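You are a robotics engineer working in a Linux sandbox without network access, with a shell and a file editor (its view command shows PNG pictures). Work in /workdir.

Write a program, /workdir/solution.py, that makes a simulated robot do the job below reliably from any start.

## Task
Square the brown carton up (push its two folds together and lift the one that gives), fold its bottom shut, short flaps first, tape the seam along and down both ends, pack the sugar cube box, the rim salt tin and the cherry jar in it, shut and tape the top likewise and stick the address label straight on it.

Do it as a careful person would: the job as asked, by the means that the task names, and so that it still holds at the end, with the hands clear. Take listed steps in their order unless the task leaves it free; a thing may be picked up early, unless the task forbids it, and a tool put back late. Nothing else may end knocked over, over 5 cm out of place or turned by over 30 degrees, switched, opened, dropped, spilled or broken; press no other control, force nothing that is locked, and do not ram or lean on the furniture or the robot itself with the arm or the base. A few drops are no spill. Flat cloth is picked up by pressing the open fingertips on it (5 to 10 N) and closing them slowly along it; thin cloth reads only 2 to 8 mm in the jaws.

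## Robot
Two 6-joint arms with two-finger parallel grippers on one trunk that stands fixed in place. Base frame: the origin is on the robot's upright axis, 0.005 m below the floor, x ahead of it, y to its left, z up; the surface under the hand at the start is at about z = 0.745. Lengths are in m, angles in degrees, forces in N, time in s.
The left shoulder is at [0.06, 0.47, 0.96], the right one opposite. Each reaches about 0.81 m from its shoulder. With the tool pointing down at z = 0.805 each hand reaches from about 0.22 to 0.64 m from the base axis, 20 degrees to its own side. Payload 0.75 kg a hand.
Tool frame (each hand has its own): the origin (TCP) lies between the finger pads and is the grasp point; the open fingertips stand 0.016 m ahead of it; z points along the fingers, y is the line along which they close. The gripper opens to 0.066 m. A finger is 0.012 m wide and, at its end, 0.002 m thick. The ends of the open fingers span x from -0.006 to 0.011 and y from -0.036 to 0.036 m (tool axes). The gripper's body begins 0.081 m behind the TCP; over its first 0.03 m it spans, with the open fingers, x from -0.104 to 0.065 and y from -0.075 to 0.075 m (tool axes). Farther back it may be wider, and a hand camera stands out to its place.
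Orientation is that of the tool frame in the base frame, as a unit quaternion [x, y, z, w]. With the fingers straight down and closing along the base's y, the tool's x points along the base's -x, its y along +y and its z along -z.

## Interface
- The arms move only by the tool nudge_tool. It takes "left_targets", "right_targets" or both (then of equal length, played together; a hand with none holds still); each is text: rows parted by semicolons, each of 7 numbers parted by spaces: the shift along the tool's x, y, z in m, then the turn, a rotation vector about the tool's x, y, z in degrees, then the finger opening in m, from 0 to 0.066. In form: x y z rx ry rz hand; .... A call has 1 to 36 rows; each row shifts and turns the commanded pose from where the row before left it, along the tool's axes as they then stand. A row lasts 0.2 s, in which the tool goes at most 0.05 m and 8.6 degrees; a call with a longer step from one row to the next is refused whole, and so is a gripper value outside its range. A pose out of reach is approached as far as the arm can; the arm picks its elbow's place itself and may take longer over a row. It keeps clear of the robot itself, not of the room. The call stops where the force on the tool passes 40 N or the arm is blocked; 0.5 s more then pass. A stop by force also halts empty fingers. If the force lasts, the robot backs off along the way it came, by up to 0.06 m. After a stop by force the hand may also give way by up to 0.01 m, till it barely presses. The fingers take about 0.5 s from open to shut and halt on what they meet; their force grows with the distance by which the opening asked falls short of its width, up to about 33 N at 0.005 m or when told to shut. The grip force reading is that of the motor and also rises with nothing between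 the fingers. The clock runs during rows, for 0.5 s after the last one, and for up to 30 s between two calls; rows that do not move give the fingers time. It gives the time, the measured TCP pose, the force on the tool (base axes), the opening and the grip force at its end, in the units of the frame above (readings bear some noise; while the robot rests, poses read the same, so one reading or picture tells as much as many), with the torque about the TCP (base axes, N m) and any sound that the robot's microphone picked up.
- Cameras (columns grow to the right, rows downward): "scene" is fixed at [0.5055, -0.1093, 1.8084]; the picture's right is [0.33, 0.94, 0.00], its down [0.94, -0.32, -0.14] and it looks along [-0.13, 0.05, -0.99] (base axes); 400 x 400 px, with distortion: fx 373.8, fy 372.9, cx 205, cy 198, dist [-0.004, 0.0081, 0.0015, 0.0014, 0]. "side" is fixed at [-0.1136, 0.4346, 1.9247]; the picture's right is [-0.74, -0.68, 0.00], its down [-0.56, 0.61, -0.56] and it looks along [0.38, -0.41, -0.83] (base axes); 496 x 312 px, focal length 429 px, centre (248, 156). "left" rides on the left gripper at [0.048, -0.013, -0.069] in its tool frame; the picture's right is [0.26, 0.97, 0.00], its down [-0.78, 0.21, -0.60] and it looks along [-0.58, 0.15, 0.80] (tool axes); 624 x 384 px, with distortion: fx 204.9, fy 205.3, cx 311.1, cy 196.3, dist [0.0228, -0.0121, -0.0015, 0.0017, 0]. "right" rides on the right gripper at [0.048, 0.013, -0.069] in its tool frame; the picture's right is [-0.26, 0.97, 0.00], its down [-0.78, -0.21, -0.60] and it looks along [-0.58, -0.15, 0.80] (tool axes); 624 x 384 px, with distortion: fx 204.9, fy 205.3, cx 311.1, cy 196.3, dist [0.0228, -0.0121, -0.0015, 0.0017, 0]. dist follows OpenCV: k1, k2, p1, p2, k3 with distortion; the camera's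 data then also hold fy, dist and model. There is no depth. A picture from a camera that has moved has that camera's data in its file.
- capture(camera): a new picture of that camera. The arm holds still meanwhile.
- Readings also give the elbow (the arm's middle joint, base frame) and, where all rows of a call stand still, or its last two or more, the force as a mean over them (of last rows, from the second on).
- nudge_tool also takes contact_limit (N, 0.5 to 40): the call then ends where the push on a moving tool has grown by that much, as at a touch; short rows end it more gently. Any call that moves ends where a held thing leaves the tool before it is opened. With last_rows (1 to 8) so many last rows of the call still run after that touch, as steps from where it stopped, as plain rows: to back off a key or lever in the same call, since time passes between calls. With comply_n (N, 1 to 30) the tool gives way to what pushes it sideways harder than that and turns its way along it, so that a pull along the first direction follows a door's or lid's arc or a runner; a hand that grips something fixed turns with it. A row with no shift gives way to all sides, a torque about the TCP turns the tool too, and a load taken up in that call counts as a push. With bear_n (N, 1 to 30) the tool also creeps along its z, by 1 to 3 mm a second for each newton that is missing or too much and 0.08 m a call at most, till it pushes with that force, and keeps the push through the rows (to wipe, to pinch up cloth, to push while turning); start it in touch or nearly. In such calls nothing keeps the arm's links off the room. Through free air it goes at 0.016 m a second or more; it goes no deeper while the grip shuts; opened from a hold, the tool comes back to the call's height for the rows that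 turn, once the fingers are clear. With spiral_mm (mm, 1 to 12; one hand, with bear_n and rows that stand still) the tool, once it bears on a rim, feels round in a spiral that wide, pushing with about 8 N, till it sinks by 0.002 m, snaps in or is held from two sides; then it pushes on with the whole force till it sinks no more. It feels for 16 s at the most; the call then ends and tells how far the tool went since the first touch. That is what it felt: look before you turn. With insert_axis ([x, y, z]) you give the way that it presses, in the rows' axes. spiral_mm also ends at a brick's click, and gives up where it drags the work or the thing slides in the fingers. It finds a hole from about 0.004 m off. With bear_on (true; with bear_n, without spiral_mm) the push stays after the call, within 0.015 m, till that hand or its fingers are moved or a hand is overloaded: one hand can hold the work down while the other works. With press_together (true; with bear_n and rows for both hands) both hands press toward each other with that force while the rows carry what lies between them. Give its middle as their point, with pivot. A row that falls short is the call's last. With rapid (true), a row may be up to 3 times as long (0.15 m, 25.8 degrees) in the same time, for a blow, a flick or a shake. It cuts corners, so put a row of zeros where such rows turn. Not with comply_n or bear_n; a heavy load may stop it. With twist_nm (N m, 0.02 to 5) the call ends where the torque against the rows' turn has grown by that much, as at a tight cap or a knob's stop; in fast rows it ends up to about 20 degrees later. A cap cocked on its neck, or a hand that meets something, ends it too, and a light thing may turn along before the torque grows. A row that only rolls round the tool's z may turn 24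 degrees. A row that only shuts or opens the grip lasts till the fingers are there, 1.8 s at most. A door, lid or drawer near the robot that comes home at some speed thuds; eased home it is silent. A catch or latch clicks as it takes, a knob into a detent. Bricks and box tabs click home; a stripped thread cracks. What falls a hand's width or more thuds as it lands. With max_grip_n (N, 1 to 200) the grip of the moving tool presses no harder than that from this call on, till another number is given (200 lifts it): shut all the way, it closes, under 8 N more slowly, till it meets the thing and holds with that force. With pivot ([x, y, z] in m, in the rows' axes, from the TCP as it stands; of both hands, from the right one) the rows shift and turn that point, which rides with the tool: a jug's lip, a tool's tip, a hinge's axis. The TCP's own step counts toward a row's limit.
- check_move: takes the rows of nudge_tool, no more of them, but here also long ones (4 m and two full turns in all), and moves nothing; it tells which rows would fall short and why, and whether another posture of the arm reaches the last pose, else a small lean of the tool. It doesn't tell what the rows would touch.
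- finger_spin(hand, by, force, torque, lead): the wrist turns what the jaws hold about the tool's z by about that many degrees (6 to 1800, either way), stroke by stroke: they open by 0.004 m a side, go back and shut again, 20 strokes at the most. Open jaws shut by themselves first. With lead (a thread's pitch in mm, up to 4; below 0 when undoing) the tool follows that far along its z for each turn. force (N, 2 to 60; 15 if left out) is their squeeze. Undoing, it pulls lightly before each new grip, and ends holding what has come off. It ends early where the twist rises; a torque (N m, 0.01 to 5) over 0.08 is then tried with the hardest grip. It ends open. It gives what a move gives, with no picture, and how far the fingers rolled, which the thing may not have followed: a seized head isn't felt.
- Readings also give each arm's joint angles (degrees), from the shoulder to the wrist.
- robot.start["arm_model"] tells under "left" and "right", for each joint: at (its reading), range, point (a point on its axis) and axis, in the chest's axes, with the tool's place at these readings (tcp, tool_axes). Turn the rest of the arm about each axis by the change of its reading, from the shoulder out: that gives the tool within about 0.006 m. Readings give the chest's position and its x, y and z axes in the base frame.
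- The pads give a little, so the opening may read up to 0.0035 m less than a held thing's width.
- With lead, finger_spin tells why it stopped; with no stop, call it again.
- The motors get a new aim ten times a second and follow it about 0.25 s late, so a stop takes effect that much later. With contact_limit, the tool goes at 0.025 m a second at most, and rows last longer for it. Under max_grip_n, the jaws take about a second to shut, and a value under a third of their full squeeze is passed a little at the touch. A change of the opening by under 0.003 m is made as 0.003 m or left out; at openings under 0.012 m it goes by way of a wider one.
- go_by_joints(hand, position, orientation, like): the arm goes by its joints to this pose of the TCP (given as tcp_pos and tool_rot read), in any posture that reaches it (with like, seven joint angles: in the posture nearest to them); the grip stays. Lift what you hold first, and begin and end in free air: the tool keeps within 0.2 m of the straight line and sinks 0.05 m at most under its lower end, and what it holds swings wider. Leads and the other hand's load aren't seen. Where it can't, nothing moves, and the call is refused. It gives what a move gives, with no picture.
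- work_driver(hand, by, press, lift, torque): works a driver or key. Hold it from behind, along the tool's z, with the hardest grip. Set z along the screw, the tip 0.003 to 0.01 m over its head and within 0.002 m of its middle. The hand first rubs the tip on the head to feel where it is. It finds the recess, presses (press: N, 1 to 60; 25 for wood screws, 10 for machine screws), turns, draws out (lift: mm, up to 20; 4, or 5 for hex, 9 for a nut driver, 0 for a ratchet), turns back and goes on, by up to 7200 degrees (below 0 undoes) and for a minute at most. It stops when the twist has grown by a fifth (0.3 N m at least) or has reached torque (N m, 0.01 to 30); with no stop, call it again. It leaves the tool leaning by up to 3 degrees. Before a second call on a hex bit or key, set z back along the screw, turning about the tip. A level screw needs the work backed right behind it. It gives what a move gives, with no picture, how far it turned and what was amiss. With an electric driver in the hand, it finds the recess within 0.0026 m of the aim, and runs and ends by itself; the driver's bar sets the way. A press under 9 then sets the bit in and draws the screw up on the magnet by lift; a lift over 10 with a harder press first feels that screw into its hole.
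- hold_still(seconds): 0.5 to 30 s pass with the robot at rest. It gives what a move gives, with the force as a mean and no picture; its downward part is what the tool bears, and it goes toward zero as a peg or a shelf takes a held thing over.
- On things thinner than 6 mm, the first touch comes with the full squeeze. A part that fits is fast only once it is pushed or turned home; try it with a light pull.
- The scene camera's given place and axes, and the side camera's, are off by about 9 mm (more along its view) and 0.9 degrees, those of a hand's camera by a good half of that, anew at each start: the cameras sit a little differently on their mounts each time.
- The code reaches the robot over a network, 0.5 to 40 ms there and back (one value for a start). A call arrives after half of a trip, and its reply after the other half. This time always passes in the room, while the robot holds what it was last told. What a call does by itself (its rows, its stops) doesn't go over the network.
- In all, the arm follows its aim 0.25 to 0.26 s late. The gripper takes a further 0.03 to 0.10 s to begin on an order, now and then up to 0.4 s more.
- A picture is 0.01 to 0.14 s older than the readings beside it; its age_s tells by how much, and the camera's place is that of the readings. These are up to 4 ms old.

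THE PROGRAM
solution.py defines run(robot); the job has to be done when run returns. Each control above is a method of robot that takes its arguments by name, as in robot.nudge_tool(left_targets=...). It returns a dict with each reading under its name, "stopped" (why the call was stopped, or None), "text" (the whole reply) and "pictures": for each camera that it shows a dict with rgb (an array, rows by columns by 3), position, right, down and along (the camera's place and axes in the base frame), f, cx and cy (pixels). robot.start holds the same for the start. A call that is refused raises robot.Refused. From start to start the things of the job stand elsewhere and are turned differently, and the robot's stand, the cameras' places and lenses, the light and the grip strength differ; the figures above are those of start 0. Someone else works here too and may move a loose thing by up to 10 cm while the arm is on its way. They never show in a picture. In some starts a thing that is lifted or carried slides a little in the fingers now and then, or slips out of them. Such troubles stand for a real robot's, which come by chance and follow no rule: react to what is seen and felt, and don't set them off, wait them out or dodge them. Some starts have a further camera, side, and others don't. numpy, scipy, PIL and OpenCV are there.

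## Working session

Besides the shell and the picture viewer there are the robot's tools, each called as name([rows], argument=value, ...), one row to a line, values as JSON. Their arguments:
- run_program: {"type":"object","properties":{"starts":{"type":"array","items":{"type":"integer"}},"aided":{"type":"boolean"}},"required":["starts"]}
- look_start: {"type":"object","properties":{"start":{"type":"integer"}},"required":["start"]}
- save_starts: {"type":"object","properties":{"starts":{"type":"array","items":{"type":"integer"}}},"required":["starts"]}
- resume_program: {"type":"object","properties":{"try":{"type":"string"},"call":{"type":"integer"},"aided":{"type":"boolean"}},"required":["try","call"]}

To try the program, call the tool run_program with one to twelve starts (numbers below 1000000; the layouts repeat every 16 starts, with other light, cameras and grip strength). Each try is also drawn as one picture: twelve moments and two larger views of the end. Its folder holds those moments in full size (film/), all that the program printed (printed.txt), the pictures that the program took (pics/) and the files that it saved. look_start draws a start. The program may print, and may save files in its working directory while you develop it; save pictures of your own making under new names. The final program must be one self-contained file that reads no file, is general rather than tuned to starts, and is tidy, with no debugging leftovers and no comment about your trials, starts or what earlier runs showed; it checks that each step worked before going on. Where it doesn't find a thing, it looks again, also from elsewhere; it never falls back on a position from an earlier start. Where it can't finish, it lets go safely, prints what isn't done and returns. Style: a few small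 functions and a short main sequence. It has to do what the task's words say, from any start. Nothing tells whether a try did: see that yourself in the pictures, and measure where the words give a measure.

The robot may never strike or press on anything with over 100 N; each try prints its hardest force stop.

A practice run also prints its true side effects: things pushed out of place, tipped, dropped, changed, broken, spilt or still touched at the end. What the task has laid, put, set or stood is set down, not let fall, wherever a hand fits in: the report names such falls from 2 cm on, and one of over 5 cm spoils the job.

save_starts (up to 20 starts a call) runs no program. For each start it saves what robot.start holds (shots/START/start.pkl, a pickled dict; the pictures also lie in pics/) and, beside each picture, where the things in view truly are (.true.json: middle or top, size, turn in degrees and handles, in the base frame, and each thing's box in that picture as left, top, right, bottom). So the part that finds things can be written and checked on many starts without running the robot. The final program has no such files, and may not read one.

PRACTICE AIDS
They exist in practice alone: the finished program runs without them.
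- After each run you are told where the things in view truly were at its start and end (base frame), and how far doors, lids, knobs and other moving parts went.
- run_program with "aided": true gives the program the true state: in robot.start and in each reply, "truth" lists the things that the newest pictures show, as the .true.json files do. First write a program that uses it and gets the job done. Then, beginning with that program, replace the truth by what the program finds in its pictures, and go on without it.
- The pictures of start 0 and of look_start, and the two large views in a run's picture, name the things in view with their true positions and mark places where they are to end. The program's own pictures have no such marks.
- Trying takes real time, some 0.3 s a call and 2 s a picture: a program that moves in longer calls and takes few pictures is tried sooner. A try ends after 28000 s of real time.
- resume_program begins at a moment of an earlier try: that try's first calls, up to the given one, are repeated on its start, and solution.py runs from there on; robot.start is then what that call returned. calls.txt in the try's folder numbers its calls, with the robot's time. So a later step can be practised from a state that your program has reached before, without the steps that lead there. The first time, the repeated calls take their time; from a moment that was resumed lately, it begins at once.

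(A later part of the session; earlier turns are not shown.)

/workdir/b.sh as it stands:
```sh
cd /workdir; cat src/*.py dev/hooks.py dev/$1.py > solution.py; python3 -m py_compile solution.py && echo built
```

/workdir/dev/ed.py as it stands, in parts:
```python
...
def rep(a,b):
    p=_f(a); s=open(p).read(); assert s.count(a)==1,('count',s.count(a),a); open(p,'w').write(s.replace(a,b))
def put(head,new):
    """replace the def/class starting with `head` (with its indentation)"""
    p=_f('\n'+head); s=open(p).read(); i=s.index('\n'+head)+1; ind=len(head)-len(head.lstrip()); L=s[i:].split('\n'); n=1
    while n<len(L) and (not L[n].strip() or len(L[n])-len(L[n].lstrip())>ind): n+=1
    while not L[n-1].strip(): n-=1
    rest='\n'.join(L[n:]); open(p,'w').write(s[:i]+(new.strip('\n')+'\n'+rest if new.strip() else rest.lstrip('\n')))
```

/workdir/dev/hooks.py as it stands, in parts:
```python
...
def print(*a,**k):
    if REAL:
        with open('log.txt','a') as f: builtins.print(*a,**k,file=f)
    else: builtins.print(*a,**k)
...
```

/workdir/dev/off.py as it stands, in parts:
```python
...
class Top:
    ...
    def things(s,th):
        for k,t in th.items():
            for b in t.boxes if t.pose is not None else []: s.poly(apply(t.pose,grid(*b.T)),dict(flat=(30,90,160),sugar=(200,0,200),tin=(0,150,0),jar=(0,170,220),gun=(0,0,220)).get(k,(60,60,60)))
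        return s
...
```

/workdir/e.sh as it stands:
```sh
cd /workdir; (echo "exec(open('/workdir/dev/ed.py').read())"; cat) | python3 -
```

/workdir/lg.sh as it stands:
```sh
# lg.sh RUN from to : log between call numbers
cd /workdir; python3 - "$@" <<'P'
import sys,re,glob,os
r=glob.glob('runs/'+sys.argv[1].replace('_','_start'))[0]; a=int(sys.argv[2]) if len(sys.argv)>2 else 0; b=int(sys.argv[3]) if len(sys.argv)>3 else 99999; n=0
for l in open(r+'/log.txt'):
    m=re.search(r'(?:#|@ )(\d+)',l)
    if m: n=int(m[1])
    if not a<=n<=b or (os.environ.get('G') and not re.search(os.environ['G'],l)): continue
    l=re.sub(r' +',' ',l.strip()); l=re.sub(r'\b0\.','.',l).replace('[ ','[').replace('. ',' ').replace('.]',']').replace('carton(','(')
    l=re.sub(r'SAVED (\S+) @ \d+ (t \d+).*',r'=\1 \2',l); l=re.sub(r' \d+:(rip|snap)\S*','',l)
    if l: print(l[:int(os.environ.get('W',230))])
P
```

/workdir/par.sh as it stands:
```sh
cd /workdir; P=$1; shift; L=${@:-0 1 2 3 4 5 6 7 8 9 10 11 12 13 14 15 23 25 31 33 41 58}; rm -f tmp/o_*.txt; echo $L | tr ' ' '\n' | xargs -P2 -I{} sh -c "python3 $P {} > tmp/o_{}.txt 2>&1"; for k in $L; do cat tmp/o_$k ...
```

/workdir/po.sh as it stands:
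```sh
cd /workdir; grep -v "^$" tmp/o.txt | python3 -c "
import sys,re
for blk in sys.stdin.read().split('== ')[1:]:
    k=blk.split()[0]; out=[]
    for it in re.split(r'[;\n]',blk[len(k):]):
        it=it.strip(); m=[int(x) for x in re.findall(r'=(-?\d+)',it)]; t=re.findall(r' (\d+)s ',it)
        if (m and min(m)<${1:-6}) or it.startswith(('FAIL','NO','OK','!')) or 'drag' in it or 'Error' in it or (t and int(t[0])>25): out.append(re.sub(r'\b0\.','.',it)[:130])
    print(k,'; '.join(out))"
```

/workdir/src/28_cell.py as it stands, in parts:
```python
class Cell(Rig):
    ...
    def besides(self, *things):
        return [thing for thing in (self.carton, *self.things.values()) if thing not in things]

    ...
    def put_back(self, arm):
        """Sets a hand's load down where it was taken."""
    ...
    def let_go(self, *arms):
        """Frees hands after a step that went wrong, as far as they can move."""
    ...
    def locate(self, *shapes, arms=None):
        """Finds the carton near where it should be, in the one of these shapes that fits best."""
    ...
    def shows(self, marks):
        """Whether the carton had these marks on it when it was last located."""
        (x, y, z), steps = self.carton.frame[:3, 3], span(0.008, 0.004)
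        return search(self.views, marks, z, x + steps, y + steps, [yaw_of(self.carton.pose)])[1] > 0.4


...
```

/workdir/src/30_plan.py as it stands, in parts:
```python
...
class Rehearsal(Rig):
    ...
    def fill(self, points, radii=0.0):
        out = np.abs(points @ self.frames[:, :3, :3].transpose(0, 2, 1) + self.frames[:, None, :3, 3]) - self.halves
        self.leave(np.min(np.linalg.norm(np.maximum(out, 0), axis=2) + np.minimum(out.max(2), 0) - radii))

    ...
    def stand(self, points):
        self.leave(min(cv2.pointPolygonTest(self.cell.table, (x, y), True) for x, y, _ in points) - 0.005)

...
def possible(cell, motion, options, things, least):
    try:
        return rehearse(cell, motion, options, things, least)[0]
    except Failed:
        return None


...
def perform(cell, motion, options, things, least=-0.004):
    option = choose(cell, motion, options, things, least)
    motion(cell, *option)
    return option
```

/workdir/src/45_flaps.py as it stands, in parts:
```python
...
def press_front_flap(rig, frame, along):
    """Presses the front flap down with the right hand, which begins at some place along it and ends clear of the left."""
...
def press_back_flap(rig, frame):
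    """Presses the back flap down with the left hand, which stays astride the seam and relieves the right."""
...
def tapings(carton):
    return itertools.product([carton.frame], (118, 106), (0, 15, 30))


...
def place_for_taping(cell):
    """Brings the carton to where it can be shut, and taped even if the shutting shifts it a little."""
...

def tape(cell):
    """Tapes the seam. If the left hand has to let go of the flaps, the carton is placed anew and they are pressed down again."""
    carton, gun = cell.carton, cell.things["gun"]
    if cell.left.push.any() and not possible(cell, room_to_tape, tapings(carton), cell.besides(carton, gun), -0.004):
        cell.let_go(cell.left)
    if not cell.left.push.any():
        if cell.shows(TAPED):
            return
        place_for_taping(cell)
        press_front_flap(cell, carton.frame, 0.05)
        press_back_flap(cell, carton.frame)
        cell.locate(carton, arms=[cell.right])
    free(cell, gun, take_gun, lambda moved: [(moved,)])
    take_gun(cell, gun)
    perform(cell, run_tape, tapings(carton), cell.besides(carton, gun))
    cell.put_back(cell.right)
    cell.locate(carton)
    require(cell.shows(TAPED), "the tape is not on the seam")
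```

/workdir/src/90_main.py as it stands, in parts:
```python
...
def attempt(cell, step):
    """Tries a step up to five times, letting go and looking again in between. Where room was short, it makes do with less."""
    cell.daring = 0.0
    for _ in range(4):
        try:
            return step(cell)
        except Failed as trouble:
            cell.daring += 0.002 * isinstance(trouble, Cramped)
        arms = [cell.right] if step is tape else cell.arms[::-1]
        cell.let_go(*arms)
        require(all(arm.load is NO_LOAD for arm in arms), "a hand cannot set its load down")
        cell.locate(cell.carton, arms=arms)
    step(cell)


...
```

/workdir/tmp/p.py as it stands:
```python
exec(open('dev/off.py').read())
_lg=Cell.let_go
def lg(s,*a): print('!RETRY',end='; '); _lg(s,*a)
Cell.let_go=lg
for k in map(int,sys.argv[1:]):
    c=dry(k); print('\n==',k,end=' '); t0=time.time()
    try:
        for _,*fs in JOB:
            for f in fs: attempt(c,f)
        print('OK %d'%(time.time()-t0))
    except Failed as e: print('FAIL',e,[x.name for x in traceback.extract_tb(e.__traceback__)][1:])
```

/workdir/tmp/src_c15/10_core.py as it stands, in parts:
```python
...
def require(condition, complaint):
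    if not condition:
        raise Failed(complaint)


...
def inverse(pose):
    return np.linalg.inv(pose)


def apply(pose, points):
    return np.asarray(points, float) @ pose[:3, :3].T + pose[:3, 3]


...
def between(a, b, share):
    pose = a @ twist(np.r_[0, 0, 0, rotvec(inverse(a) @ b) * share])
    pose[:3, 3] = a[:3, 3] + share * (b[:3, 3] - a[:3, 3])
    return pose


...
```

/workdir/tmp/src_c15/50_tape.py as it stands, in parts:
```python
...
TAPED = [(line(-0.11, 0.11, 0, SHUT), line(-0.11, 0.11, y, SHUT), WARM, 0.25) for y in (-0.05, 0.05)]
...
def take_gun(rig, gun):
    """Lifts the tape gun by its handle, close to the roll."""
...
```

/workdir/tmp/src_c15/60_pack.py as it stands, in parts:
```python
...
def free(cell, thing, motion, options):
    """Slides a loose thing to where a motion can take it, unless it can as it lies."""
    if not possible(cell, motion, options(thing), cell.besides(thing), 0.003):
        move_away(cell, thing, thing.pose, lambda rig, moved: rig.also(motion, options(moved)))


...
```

resume_program(try="117_start31", call=243, aided=true)

```text
start 31: the program ran to its end; ended at 682 s after 122 calls; force stops 0; side effects: none; picture: runs/119_start31/film.png
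truly, at the start (base frame, m): brown carton middle [0.398, -0.13, 0.752], turned -97.0 degrees; sugar cube box middle [0.557, 0.156, 0.767], turned 112.0 degrees; brown carton inside top [0.349, -0.124, 0.838], turned -97.0 degrees; rim salt tin middle [0.571, 0.014, 0.767], turned -62.0 degrees; cherry jar middle [0.415, 0.119, 0.78], turned 146.0 degrees; address label middle [0.661, 0.15, 0.825], turned -109.0 degrees; brown carton left bottom flap middle [0.308, -0.084, 0.759], turned to 0.0 degrees (shut 90.0, open 0.0); brown carton front bottom flap middle [0.3, -0.118, 0.752], turned to 0.0 degrees (shut 90.0, open 0.0); brown carton left wall middle [0.402, -0.095, 0.759], turned to 2.0 degrees (shut 90.0, open 0.0); brown carton back bottom flap middle [0.279, -0.287, 0.761], turned to 0.0 degrees (shut 90.0, open 0.0); brown carton back wall middle [0.377, -0.299, 0.761], turned to 178.0 degrees (shut 90.0, open 0.0); brown carton left top flap middle [0.497, -0.107, 0.759], turned to 0.0 degrees (shut 90.0, open 0.0); brown carton front top flap middle [0.496, -0.142, 0.752], turned to 0.0 degrees (shut 90.0, open 0.0); brown carton back top flap middle [0.476, -0.311, 0.761], turned to 0.0 degrees (shut 90.0, open 0.0); label feeder middle [0.686, 0.141, 0.787], turned -109.0 degrees
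truly, at the end (base frame, m): brown carton middle [0.322, -0.258, 0.891], turned -57.0 degrees; sugar cube box middle [0.557, 0.156, 0.767], turned 112.0 degrees; brown carton inside top [0.395, -0.211, 0.941], turned -57.0 degrees; rim salt tin middle [0.571, 0.014, 0.767], turned -62.0 degrees; cherry jar middle [0.413, 0.15, 0.78], turned 144.0 degrees; address label middle [0.661, 0.15, 0.825], turned -109.0 degrees; brown carton left bottom flap middle [0.352, -0.145, 0.943], turned to 90.0 degrees (shut 90.0, open 0.0); brown carton front bottom flap middle [0.358, -0.235, 0.947], turned to 90.2 degrees (shut 90.0, open 0.0); brown carton left wall middle [0.328, -0.109, 0.891], turned to 89.9 degrees (shut 90.0, open 0.0); brown carton back bottom flap middle [0.431, -0.187, 0.947], turned to 90.3 degrees (shut 90.0, open 0.0); brown carton right bottom flap middle [0.438, -0.276, 0.943], turned to 90.0 degrees (shut 90.0, open 0.0); brown carton back wall middle [0.467, -0.163, 0.891], turned to 90.1 degrees (shut 90.0, open 0.0); brown carton right wall middle [0.462, -0.312, 0.891], turned to 89.9 degrees (shut 90.0, open 0.0); brown carton left top flap middle [0.328, -0.109, 0.796], turned to 0.0 degrees (shut 90.0, open 0.0); brown carton front top flap middle [0.323, -0.258, 0.793], turned to 1.4 degrees (shut 90.0, open 0.0); brown carton back top flap middle [0.467, -0.163, 0.793], turned to 0.6 degrees (shut 90.0, open 0.0)
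truly, parts that move: brown carton left bottom flap turns from 90 (shut) to 0 (open) degrees: 0 at the start, 0 to 90 on the way, 90 at the end; brown carton front bottom flap turns from 90 (shut) to 0 (open) degrees: 0 at the start, 0 to 90.3 on the way, 90.2 at the end; brown carton left wall turns from 90 (shut) to 0 (open) degrees: 2 at the start, 2 to 92.1 on the way, 89.9 at the end; brown carton back bottom flap turns from 90 (shut) to 0 (open) degrees: 0 at the start, 0 to 90.3 on the way, 90.3 at the end; brown carton back wall turns from 90 (shut) to 0 (open) degrees: 178 at the start, 87.9 to 178 on the way, 90.1 at the end; brown carton left top flap turns from 90 (shut) to 0 (open) degrees: 0 at the start, 0 to 0 on the way, 0 at the end; brown carton front top flap turns from 90 (shut) to 0 (open) degrees: 0 at the start, 0 to 1.6 on the way, 1.4 at the end; brown carton back top flap turns from 90 (shut) to 0 (open) degrees: 0 at the start, -0.2 to 0.8 on the way, 0.6 at the end
```

```bash
cd /workdir && W=200 sh lg.sh 119_31 280; cat tmp/o_*.txt > tmp/o.txt; sh po.sh -1 | sed 's/NO move_it_away[^;]*; //g' | cut -c1-700
```

```text
#285 LOC (.400 -.207 -56) moved (.002 -.001 0) skew 2 hits [168] err [ -6 -1] yaw -.9 roll -0 tilt -.0 th 90 fl 87 87 51 51 | 0 ? 1 0
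?close 0s [(.400 -.207 -56)] room 15;#290 press_ r[-1 -1 3] err [1 -6 -1] yaw -1.0 roll -0 tilt .0 th 90 fl 89 89 86 51 | ? 0 1 0
#304 LOC (.397 -.205 -56) moved (-.004 -.001 -0) skew -0 hits [138] err [4 -6 -1] yaw -.7 roll -0 tilt -.0 th 90 fl 89 89 90 90 | 0 ? 1 0
?take_gun 0s [gun(.458 -.530 -6)] room 7; spot gun .96 (.456 -.531 -4) [2 6] 2
#316 gun believed [2 - 17] -20.1 true [-4 -6 18] in -1.0 out -20.4 w 21.7
plan run_tape 0s room 15 [(.397 -.205 -56) 118 0]
#322 gun believed [1 - 17] -20.1 true [2 2 22] in -1.0 out -20.6 w 21.7
#324 run_ta r[1 -4 -] err [4 -6 -1] yaw -.6 roll -0 tilt -.0 th 90 fl 89 89 90 90 | 0 ? 1 ?
#329 run_ta r[1 -5 12] err [4 -6 -] yaw -.6 roll -0 tilt .0 th 90 fl 90 90 90 90 | 0 ? 1 0
#333 run_ta l[1 - 4] err [4 -6 -1] yaw -.6 roll 0 tilt -.0 th 90 fl 90 90 90 90 | 0 ? ? 0
#339 run_ta r[-7 -5 2] err [3 -6 -1] yaw -.5 roll -0 tilt .0 th 90 fl 90 90 90 90 | 0 ? ? 0
#342 run_ta r[- -3 3] err [3 -6 -1] yaw -.5 roll -0 tilt .0 th 90 fl 90 90 90 90 | 0 ? ? 0
#344 run_ta r[-1 -1 3] err [3 -6 -1] yaw -.5 roll -0 tilt .0 th 90 fl 90 90 90 90 | 0 ? ? 0
#348 run_ta l[1 - -3] err [3 -6 -1] yaw -.5 roll -0 tilt .0 th 90 fl 90 90 90 90 | 0 ? ? 0
#364 LOC (.399 -.207 -56) moved (.003 -.000 0) skew 2 hits [211] err [1 -5 -1] yaw -1.0 roll -0 tilt -.0 th 90 fl 90 90 90 90 | 0 ? 1 0
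shows .94
=tape364 t 681
0 OK 40
1 remove 0s [drag_good box(.223 .058 -87) (.300 .090 -90) 0 270 83]; OK 47
10 remove 0s [drag_good box(.253 .182 -98) (.300 .090 -90) 0 90 90] base/r15=9; OK 76
106 ?stand_it_up 70s no; NO work_on_the_carton [(.380 -.180 -48) 1] there is no room to slide=-1000 leaflet/r31=-31 base/r15=-19 leaflet/r28=-12 leaflet/bo; NO work_on_the_carton [(.380 -.180 -48) .5] leaflet/r31=-31 slide=-27 base/r15=-19 leaflet/r28=-12 leaflet/box=0; !RETRY; NO work_on_the_carton [(.380 -.180 -48) 1] there is no room to slide=-1000 leaflet/r31=-31 base/r15=-19 leaflet/r28=-12 leaflet/bo; work_on_the_carton 5s [(.340 -.230 -64) .5] base/r15=-5 slide=-2 joint=0; ?work_on_the_carton 0s [(.340 -.230 -64) .5] base/r15=-5 slide=-2 joint=0; slide 0s [(.374 -.178 -95) (.357 -.204 -79) -1 45 30] joint=-4 leaflet/r15=3 base/r15=4; OK 124
11 OK 38
12 OK 17
125 NO remove [shove_gun gun(.418 -.651 -10) (.358 -.651 -10) 0] table=-8; !RETRY; NO remove [shove_gun gun(.418 -.651 -10) (.358 -.651 -10) 0] table=-8; !RETRY; NO remove [shove_gun gun(.418 -.651 -10) (.358 -.651 -10) 0] table=-8; !RETRY; remove 0s [shove_gun gun(.418 -.651 -10) (.358 -.651 -10) 0] table=-8; OK 18
13 OK 34
15 remove 0s [drag_good box(.459 .177 112) (.360 .060 60) 0 270 83]; OK 28
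2 OK 14
206 ?stand_it_up 75s no; NO work_on_the_carton [(.380 -.180 -48) 1] there is no room to slide=-1000 leaflet/r31=-31 base/r15=-19 leaflet/r28=-12 leaflet/bo; NO work_on_the_carton [(.380 -.180 -48) .5] leaflet/r31=-31 slide=-27 base/r15=-19 leaflet/r28=-12 leaflet/box=-1; !RETRY; NO work_on_the_carton [(.380 -.180 -48) 1] there is no room to slide=-1000 leaflet/r31=-31 base/r15=-19 leaflet/r28=-12 leaflet/bo; NO work_on_the_carton [(.380 -.180 -48) .5] leaflet/r31=-31 slide=-25 base/r15=-19 leaflet/r28=-12 leaflet/box=-1; !RETRY; NO work_on_the_carton [(.380 -.180 -48) 1] there is no room to slide=-1000 leaflet/r31=-31 base/r15=-19 leaflet/r28=-12 leaflet/bo; work_on_the_carton 4s [(.360 -.23
3 OK 50
307 ?stand_it_up 69s no; NO stand_it_up [carton(.384 -.093 -95) carton(.380 -.180 -82) [.012 .03] .02 0] jar/box=-5; !RETRY; ?stand_it_up 71s no; NO stand_it_up [carton(.386 -.086 -97) carton(.380 -.180 -82) [.012 .03] .02 0] jar/box=-11; !RETRY; ?stand_it_up 71s no; NO stand_it_up [carton(.391 -.084 -95) carton(.380 -.180 -82) [.012 .03] .02 0] jar/box=-13; !RETRY; ?stand_it_up 71s no; NO stand_it_up [carton(.388 -.087 -94) carton(.380 -.180 -82) [.012 .03] .02 0] jar/box=-10; !RETRY; ?stand_it_up 79s no; NO stand_it_up [carton(.395 -.092 -93) carton(.380 -.180 -82) [.012 .03] .02 0] jar/box=-15; FAIL there is no room to stand it up ['attempt', 'stand_on_end', 'make_room', 'choose', 'choose
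309 NO open_the_carton [(.380 -.180 5) .06] slide_flat=-7; !RETRY; NO open_the_carton [(.380 -.180 5) .06] slide_flat=-13; !RETRY; NO open_the_carton [(.380 -.180 5) .06] slide_flat=-5; !RETRY; OK 121
4 OK 21
5 OK 15
6 ?stand_it_up 68s no; OK 89
7 ?stand_it_up 83s no; OK 185
8 OK 63
9 OK 28
```

```bash
cd /workdir && sh e.sh <<'E'
rep('''    for frame in frames[1:]:
        rig.fill(apply(frame @ inverse(carton.stance), carton.points), 0.004)''','''    for frame in (between(*frames[2:4], 0.5), *frames[3:]):
        rig.fill(apply(frame @ inverse(carton.stance), carton.points), 0.004)''')
rep("    rig.stand(apply(end, [(0.033, 0.008, 0), (-0.06, 0, 0)]))\n","    rig.stand(apply(end, [(0.033, 0.008, 0), (-0.04, 0.008, 0)]))\n")
E
sleep 200; sh par.sh tmp/p.py 307 107 207 125 6 7 306 > tmp/o.txt; sh po.sh -1 | sed 's/NO move_it_away[^;]*; //g' | cut -c1-500
```

```text
307 OK 15
107 OK 26
207 OK 12
125 OK 19
6 ?stand_it_up 73s no; OK 95
7 OK 26
306 ?stand_it_up 72s no; !RETRY; OK 128
```

```bash
cd /workdir && cat src/25_eyes.py; cat src/*.py | awk 'length>130' | wc -l; for D in runs/11[67]_start*; do grep -A2 "press_back" $D/trace.txt | grep bear | awk 'NR%2==0' | grep -o "^[0-9]* bear l[^f]*" | sed 's/.*e\[[^ ]* *[^ ]* *//; s/\]//' | tr '\n' ' '; done
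```

```text
# ---------------------------------------------------------------- the survey

SURVEY = [((0.37, 0.12, 1.1, -90, 90, -60), (0.42, -0.34, 1.11, -40, 50, 30)),
          ((0.3, 0.06, 1.03, -30, 80, -30), (0.43, -0.46, 1.0, 0, 100, 90)),
          ((0.26, 0.21, 1.02, -50, 90, -60), (0.28, -0.28, 0.99, 20, 90, 30)),
          ((0.27, 0.08, 1.03, -30, 30, 90), (0.31, -0.31, 1.0, 0, 60, -30)),
          ((0.39, 0.23, 1.09, -40, 100, 60), (0.41, -0.37, 0.99, -10, 30, -90)),
          ((0.26, 0.07, 0.96, -70, 80, 90), (0.44, -0.33, 1.06, 50, 100, -60)),
          ((0.43, 0.02, 0.97, -70, 50, 60), (0.28, -0.44, 1.0, 90, 30, 90)),
          ((0.38, 0.23, 0.98, -70, 50, -30), (0.26, -0.53, 1.06, 20, 50, 0))]
FINGER_CORNERS = np.array([(0.0067, -0.0339, 0.016), (0.0067, 0.0339, 0.016)])


def finger_corners(views):
    """The pixels at which a hand's camera shows the far corners of its open fingertips."""
    view = views[0]
    brightest = np.exp(np.max([view.tone[..., 0] for view in views], 0))
    hand = view.pose @ inverse(view.camera.seat)
    corners = []
    for corner in FINGER_CORNERS:
        expected, beyond = view.project(apply(hand, [corner, corner * (1.07, 0.99, 1.06)]))
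        pixels = (expected + grid(np.arange(-36, 37), np.arange(-36, 37))).astype(int)
        values = brightest[pixels[:, 1], pixels[:, 0]]
        dark = pixels[values < np.percentile(values, [1, 80]) @ (0.6, 0.4)]
        ahead = dark @ unit(beyond - expected)
        corners.append(dark[ahead > ahead.max() - 1].mean(0))
    return np.array(corners)


def calibrate(views, rough):
    """Learns the errors of all cameras and joints from the flat carton's outline. Gives its exact place."""
    albums = {view.camera: [other for other in views if other.camera is view.camera] for view in views}
    inside = apply(rough, grid(np.linspace(-0.11, 0.11, 12), np.linspace(-0.25, 0.08, 16), [0]))
    for camera, album in albums.items():
        tones = np.vstack([sample(view.tone, view.project(inside)) for view in album])
        camera.card = np.median(tones[tones @ WARM > 0.38], 0)
    seats = {camera: camera.seat for camera in albums}
    fingers = {album[0]: finger_corners(album) for camera, album in albums.items() if camera.arm}

    def body(numbers):
        for camera, errors in zip(albums, numbers[4:].reshape(-1, 12)):
            camera.seat = seats[camera] @ twist(errors[:6])
            if camera.arm:
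                camera.arm.offset = errors[6:]
        for view in views:
            view.settle()
        return apply(rough @ place(*numbers[:4]), FLAT)

    def finger_misses():
        return 3 * np.ravel([view.project(apply(view.pose @ inverse(view.camera.seat), FINGER_CORNERS)) - pixels
                             for view, pixels in fingers.items()])

    on_arm = (0.008, 0.008, 0.012, 0.012, 0.012, 0.012, 0.02, 0.012, 0.012, 0.06, 0.03, 0.03)
    fixed = (0.008, 0.008, 0.015, 0.02, 0.02, 0.02, 0, 0, 0, 0, 0, 0)
    spread = np.hstack([(0.1, 0.1, 0.005, 20)] + [on_arm if camera.arm else fixed for camera in albums])
    numbers, _ = fit_edges(views, body, spread, (36, 24, 14, 8, 5, 4), finger_misses)
    body(numbers)
    return rough @ place(*numbers[:4])
28
1.3  -0.8  1.5  1.5  -2.2  2.3  3.1  3.   3.1  2.9  2.   2.1  2.7  2.1  3.5  -0.1  2.7  3.3  3.1  3.9  -0.9  3.9  3.1  1.8  3.5  2.8  3.8  3.   -0.5  3.8  5.3  3.   -0.9  2.3  2.9  2.2  -1.8  3.4  2.4  3.   2.3  -0.6  3.4  -0.2  3.3  -0.7  3.   2.6  2.7  -0.4  2.8  4.4  3.9  -1.   3.3  3.4  
```

```bash
cd /workdir && sh e.sh <<'E'
put("def tape(",'''def flaps_down(left):
    """Whether the left hand bears on flaps that lie flat."""
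    return left.push.any() and -0.009 < (left.pose - left.aim)[2, 3] < 0.012


def tape(cell):
    """Tapes the seam. Unless the flaps are held down where that can be done, the carton is first placed and shut anew."""
    carton, gun = cell.carton, cell.things["gun"]
    if not (flaps_down(cell.left) and possible(cell, room_to_tape, tapings(carton), cell.besides(carton, gun), -0.004)):
        cell.let_go(cell.left)
        cell.locate(carton)
        if cell.shows(TAPED):
            return
        place_for_taping(cell)
        press_front_flap(cell, carton.frame, 0.05)
        press_back_flap(cell, carton.frame)
        cell.locate(carton, arms=[cell.right])
        require(flaps_down(cell.left), "the flaps do not go down")
    free(cell, gun, take_gun, lambda moved: [(moved,)])
    take_gun(cell, gun)
    perform(cell, run_tape, tapings(carton), cell.besides(carton, gun))
    cell.put_back(cell.right)
    cell.locate(carton)
    require(cell.shows(TAPED), "the tape is not on the seam")
''')
rep("    except Failed as trouble:\n        print(","    except (Failed, robot.Refused) as trouble:\n        print(")
E
sh par.sh tmp/p.py 2 4 > tmp/o.txt; sh po.sh -1; sh b.sh rr
```

```text
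2 OK 14
4 NO move_it_away [(.300 .030 90)] move_good=-15 remove=-3 tin/box=0; OK 22
built
```

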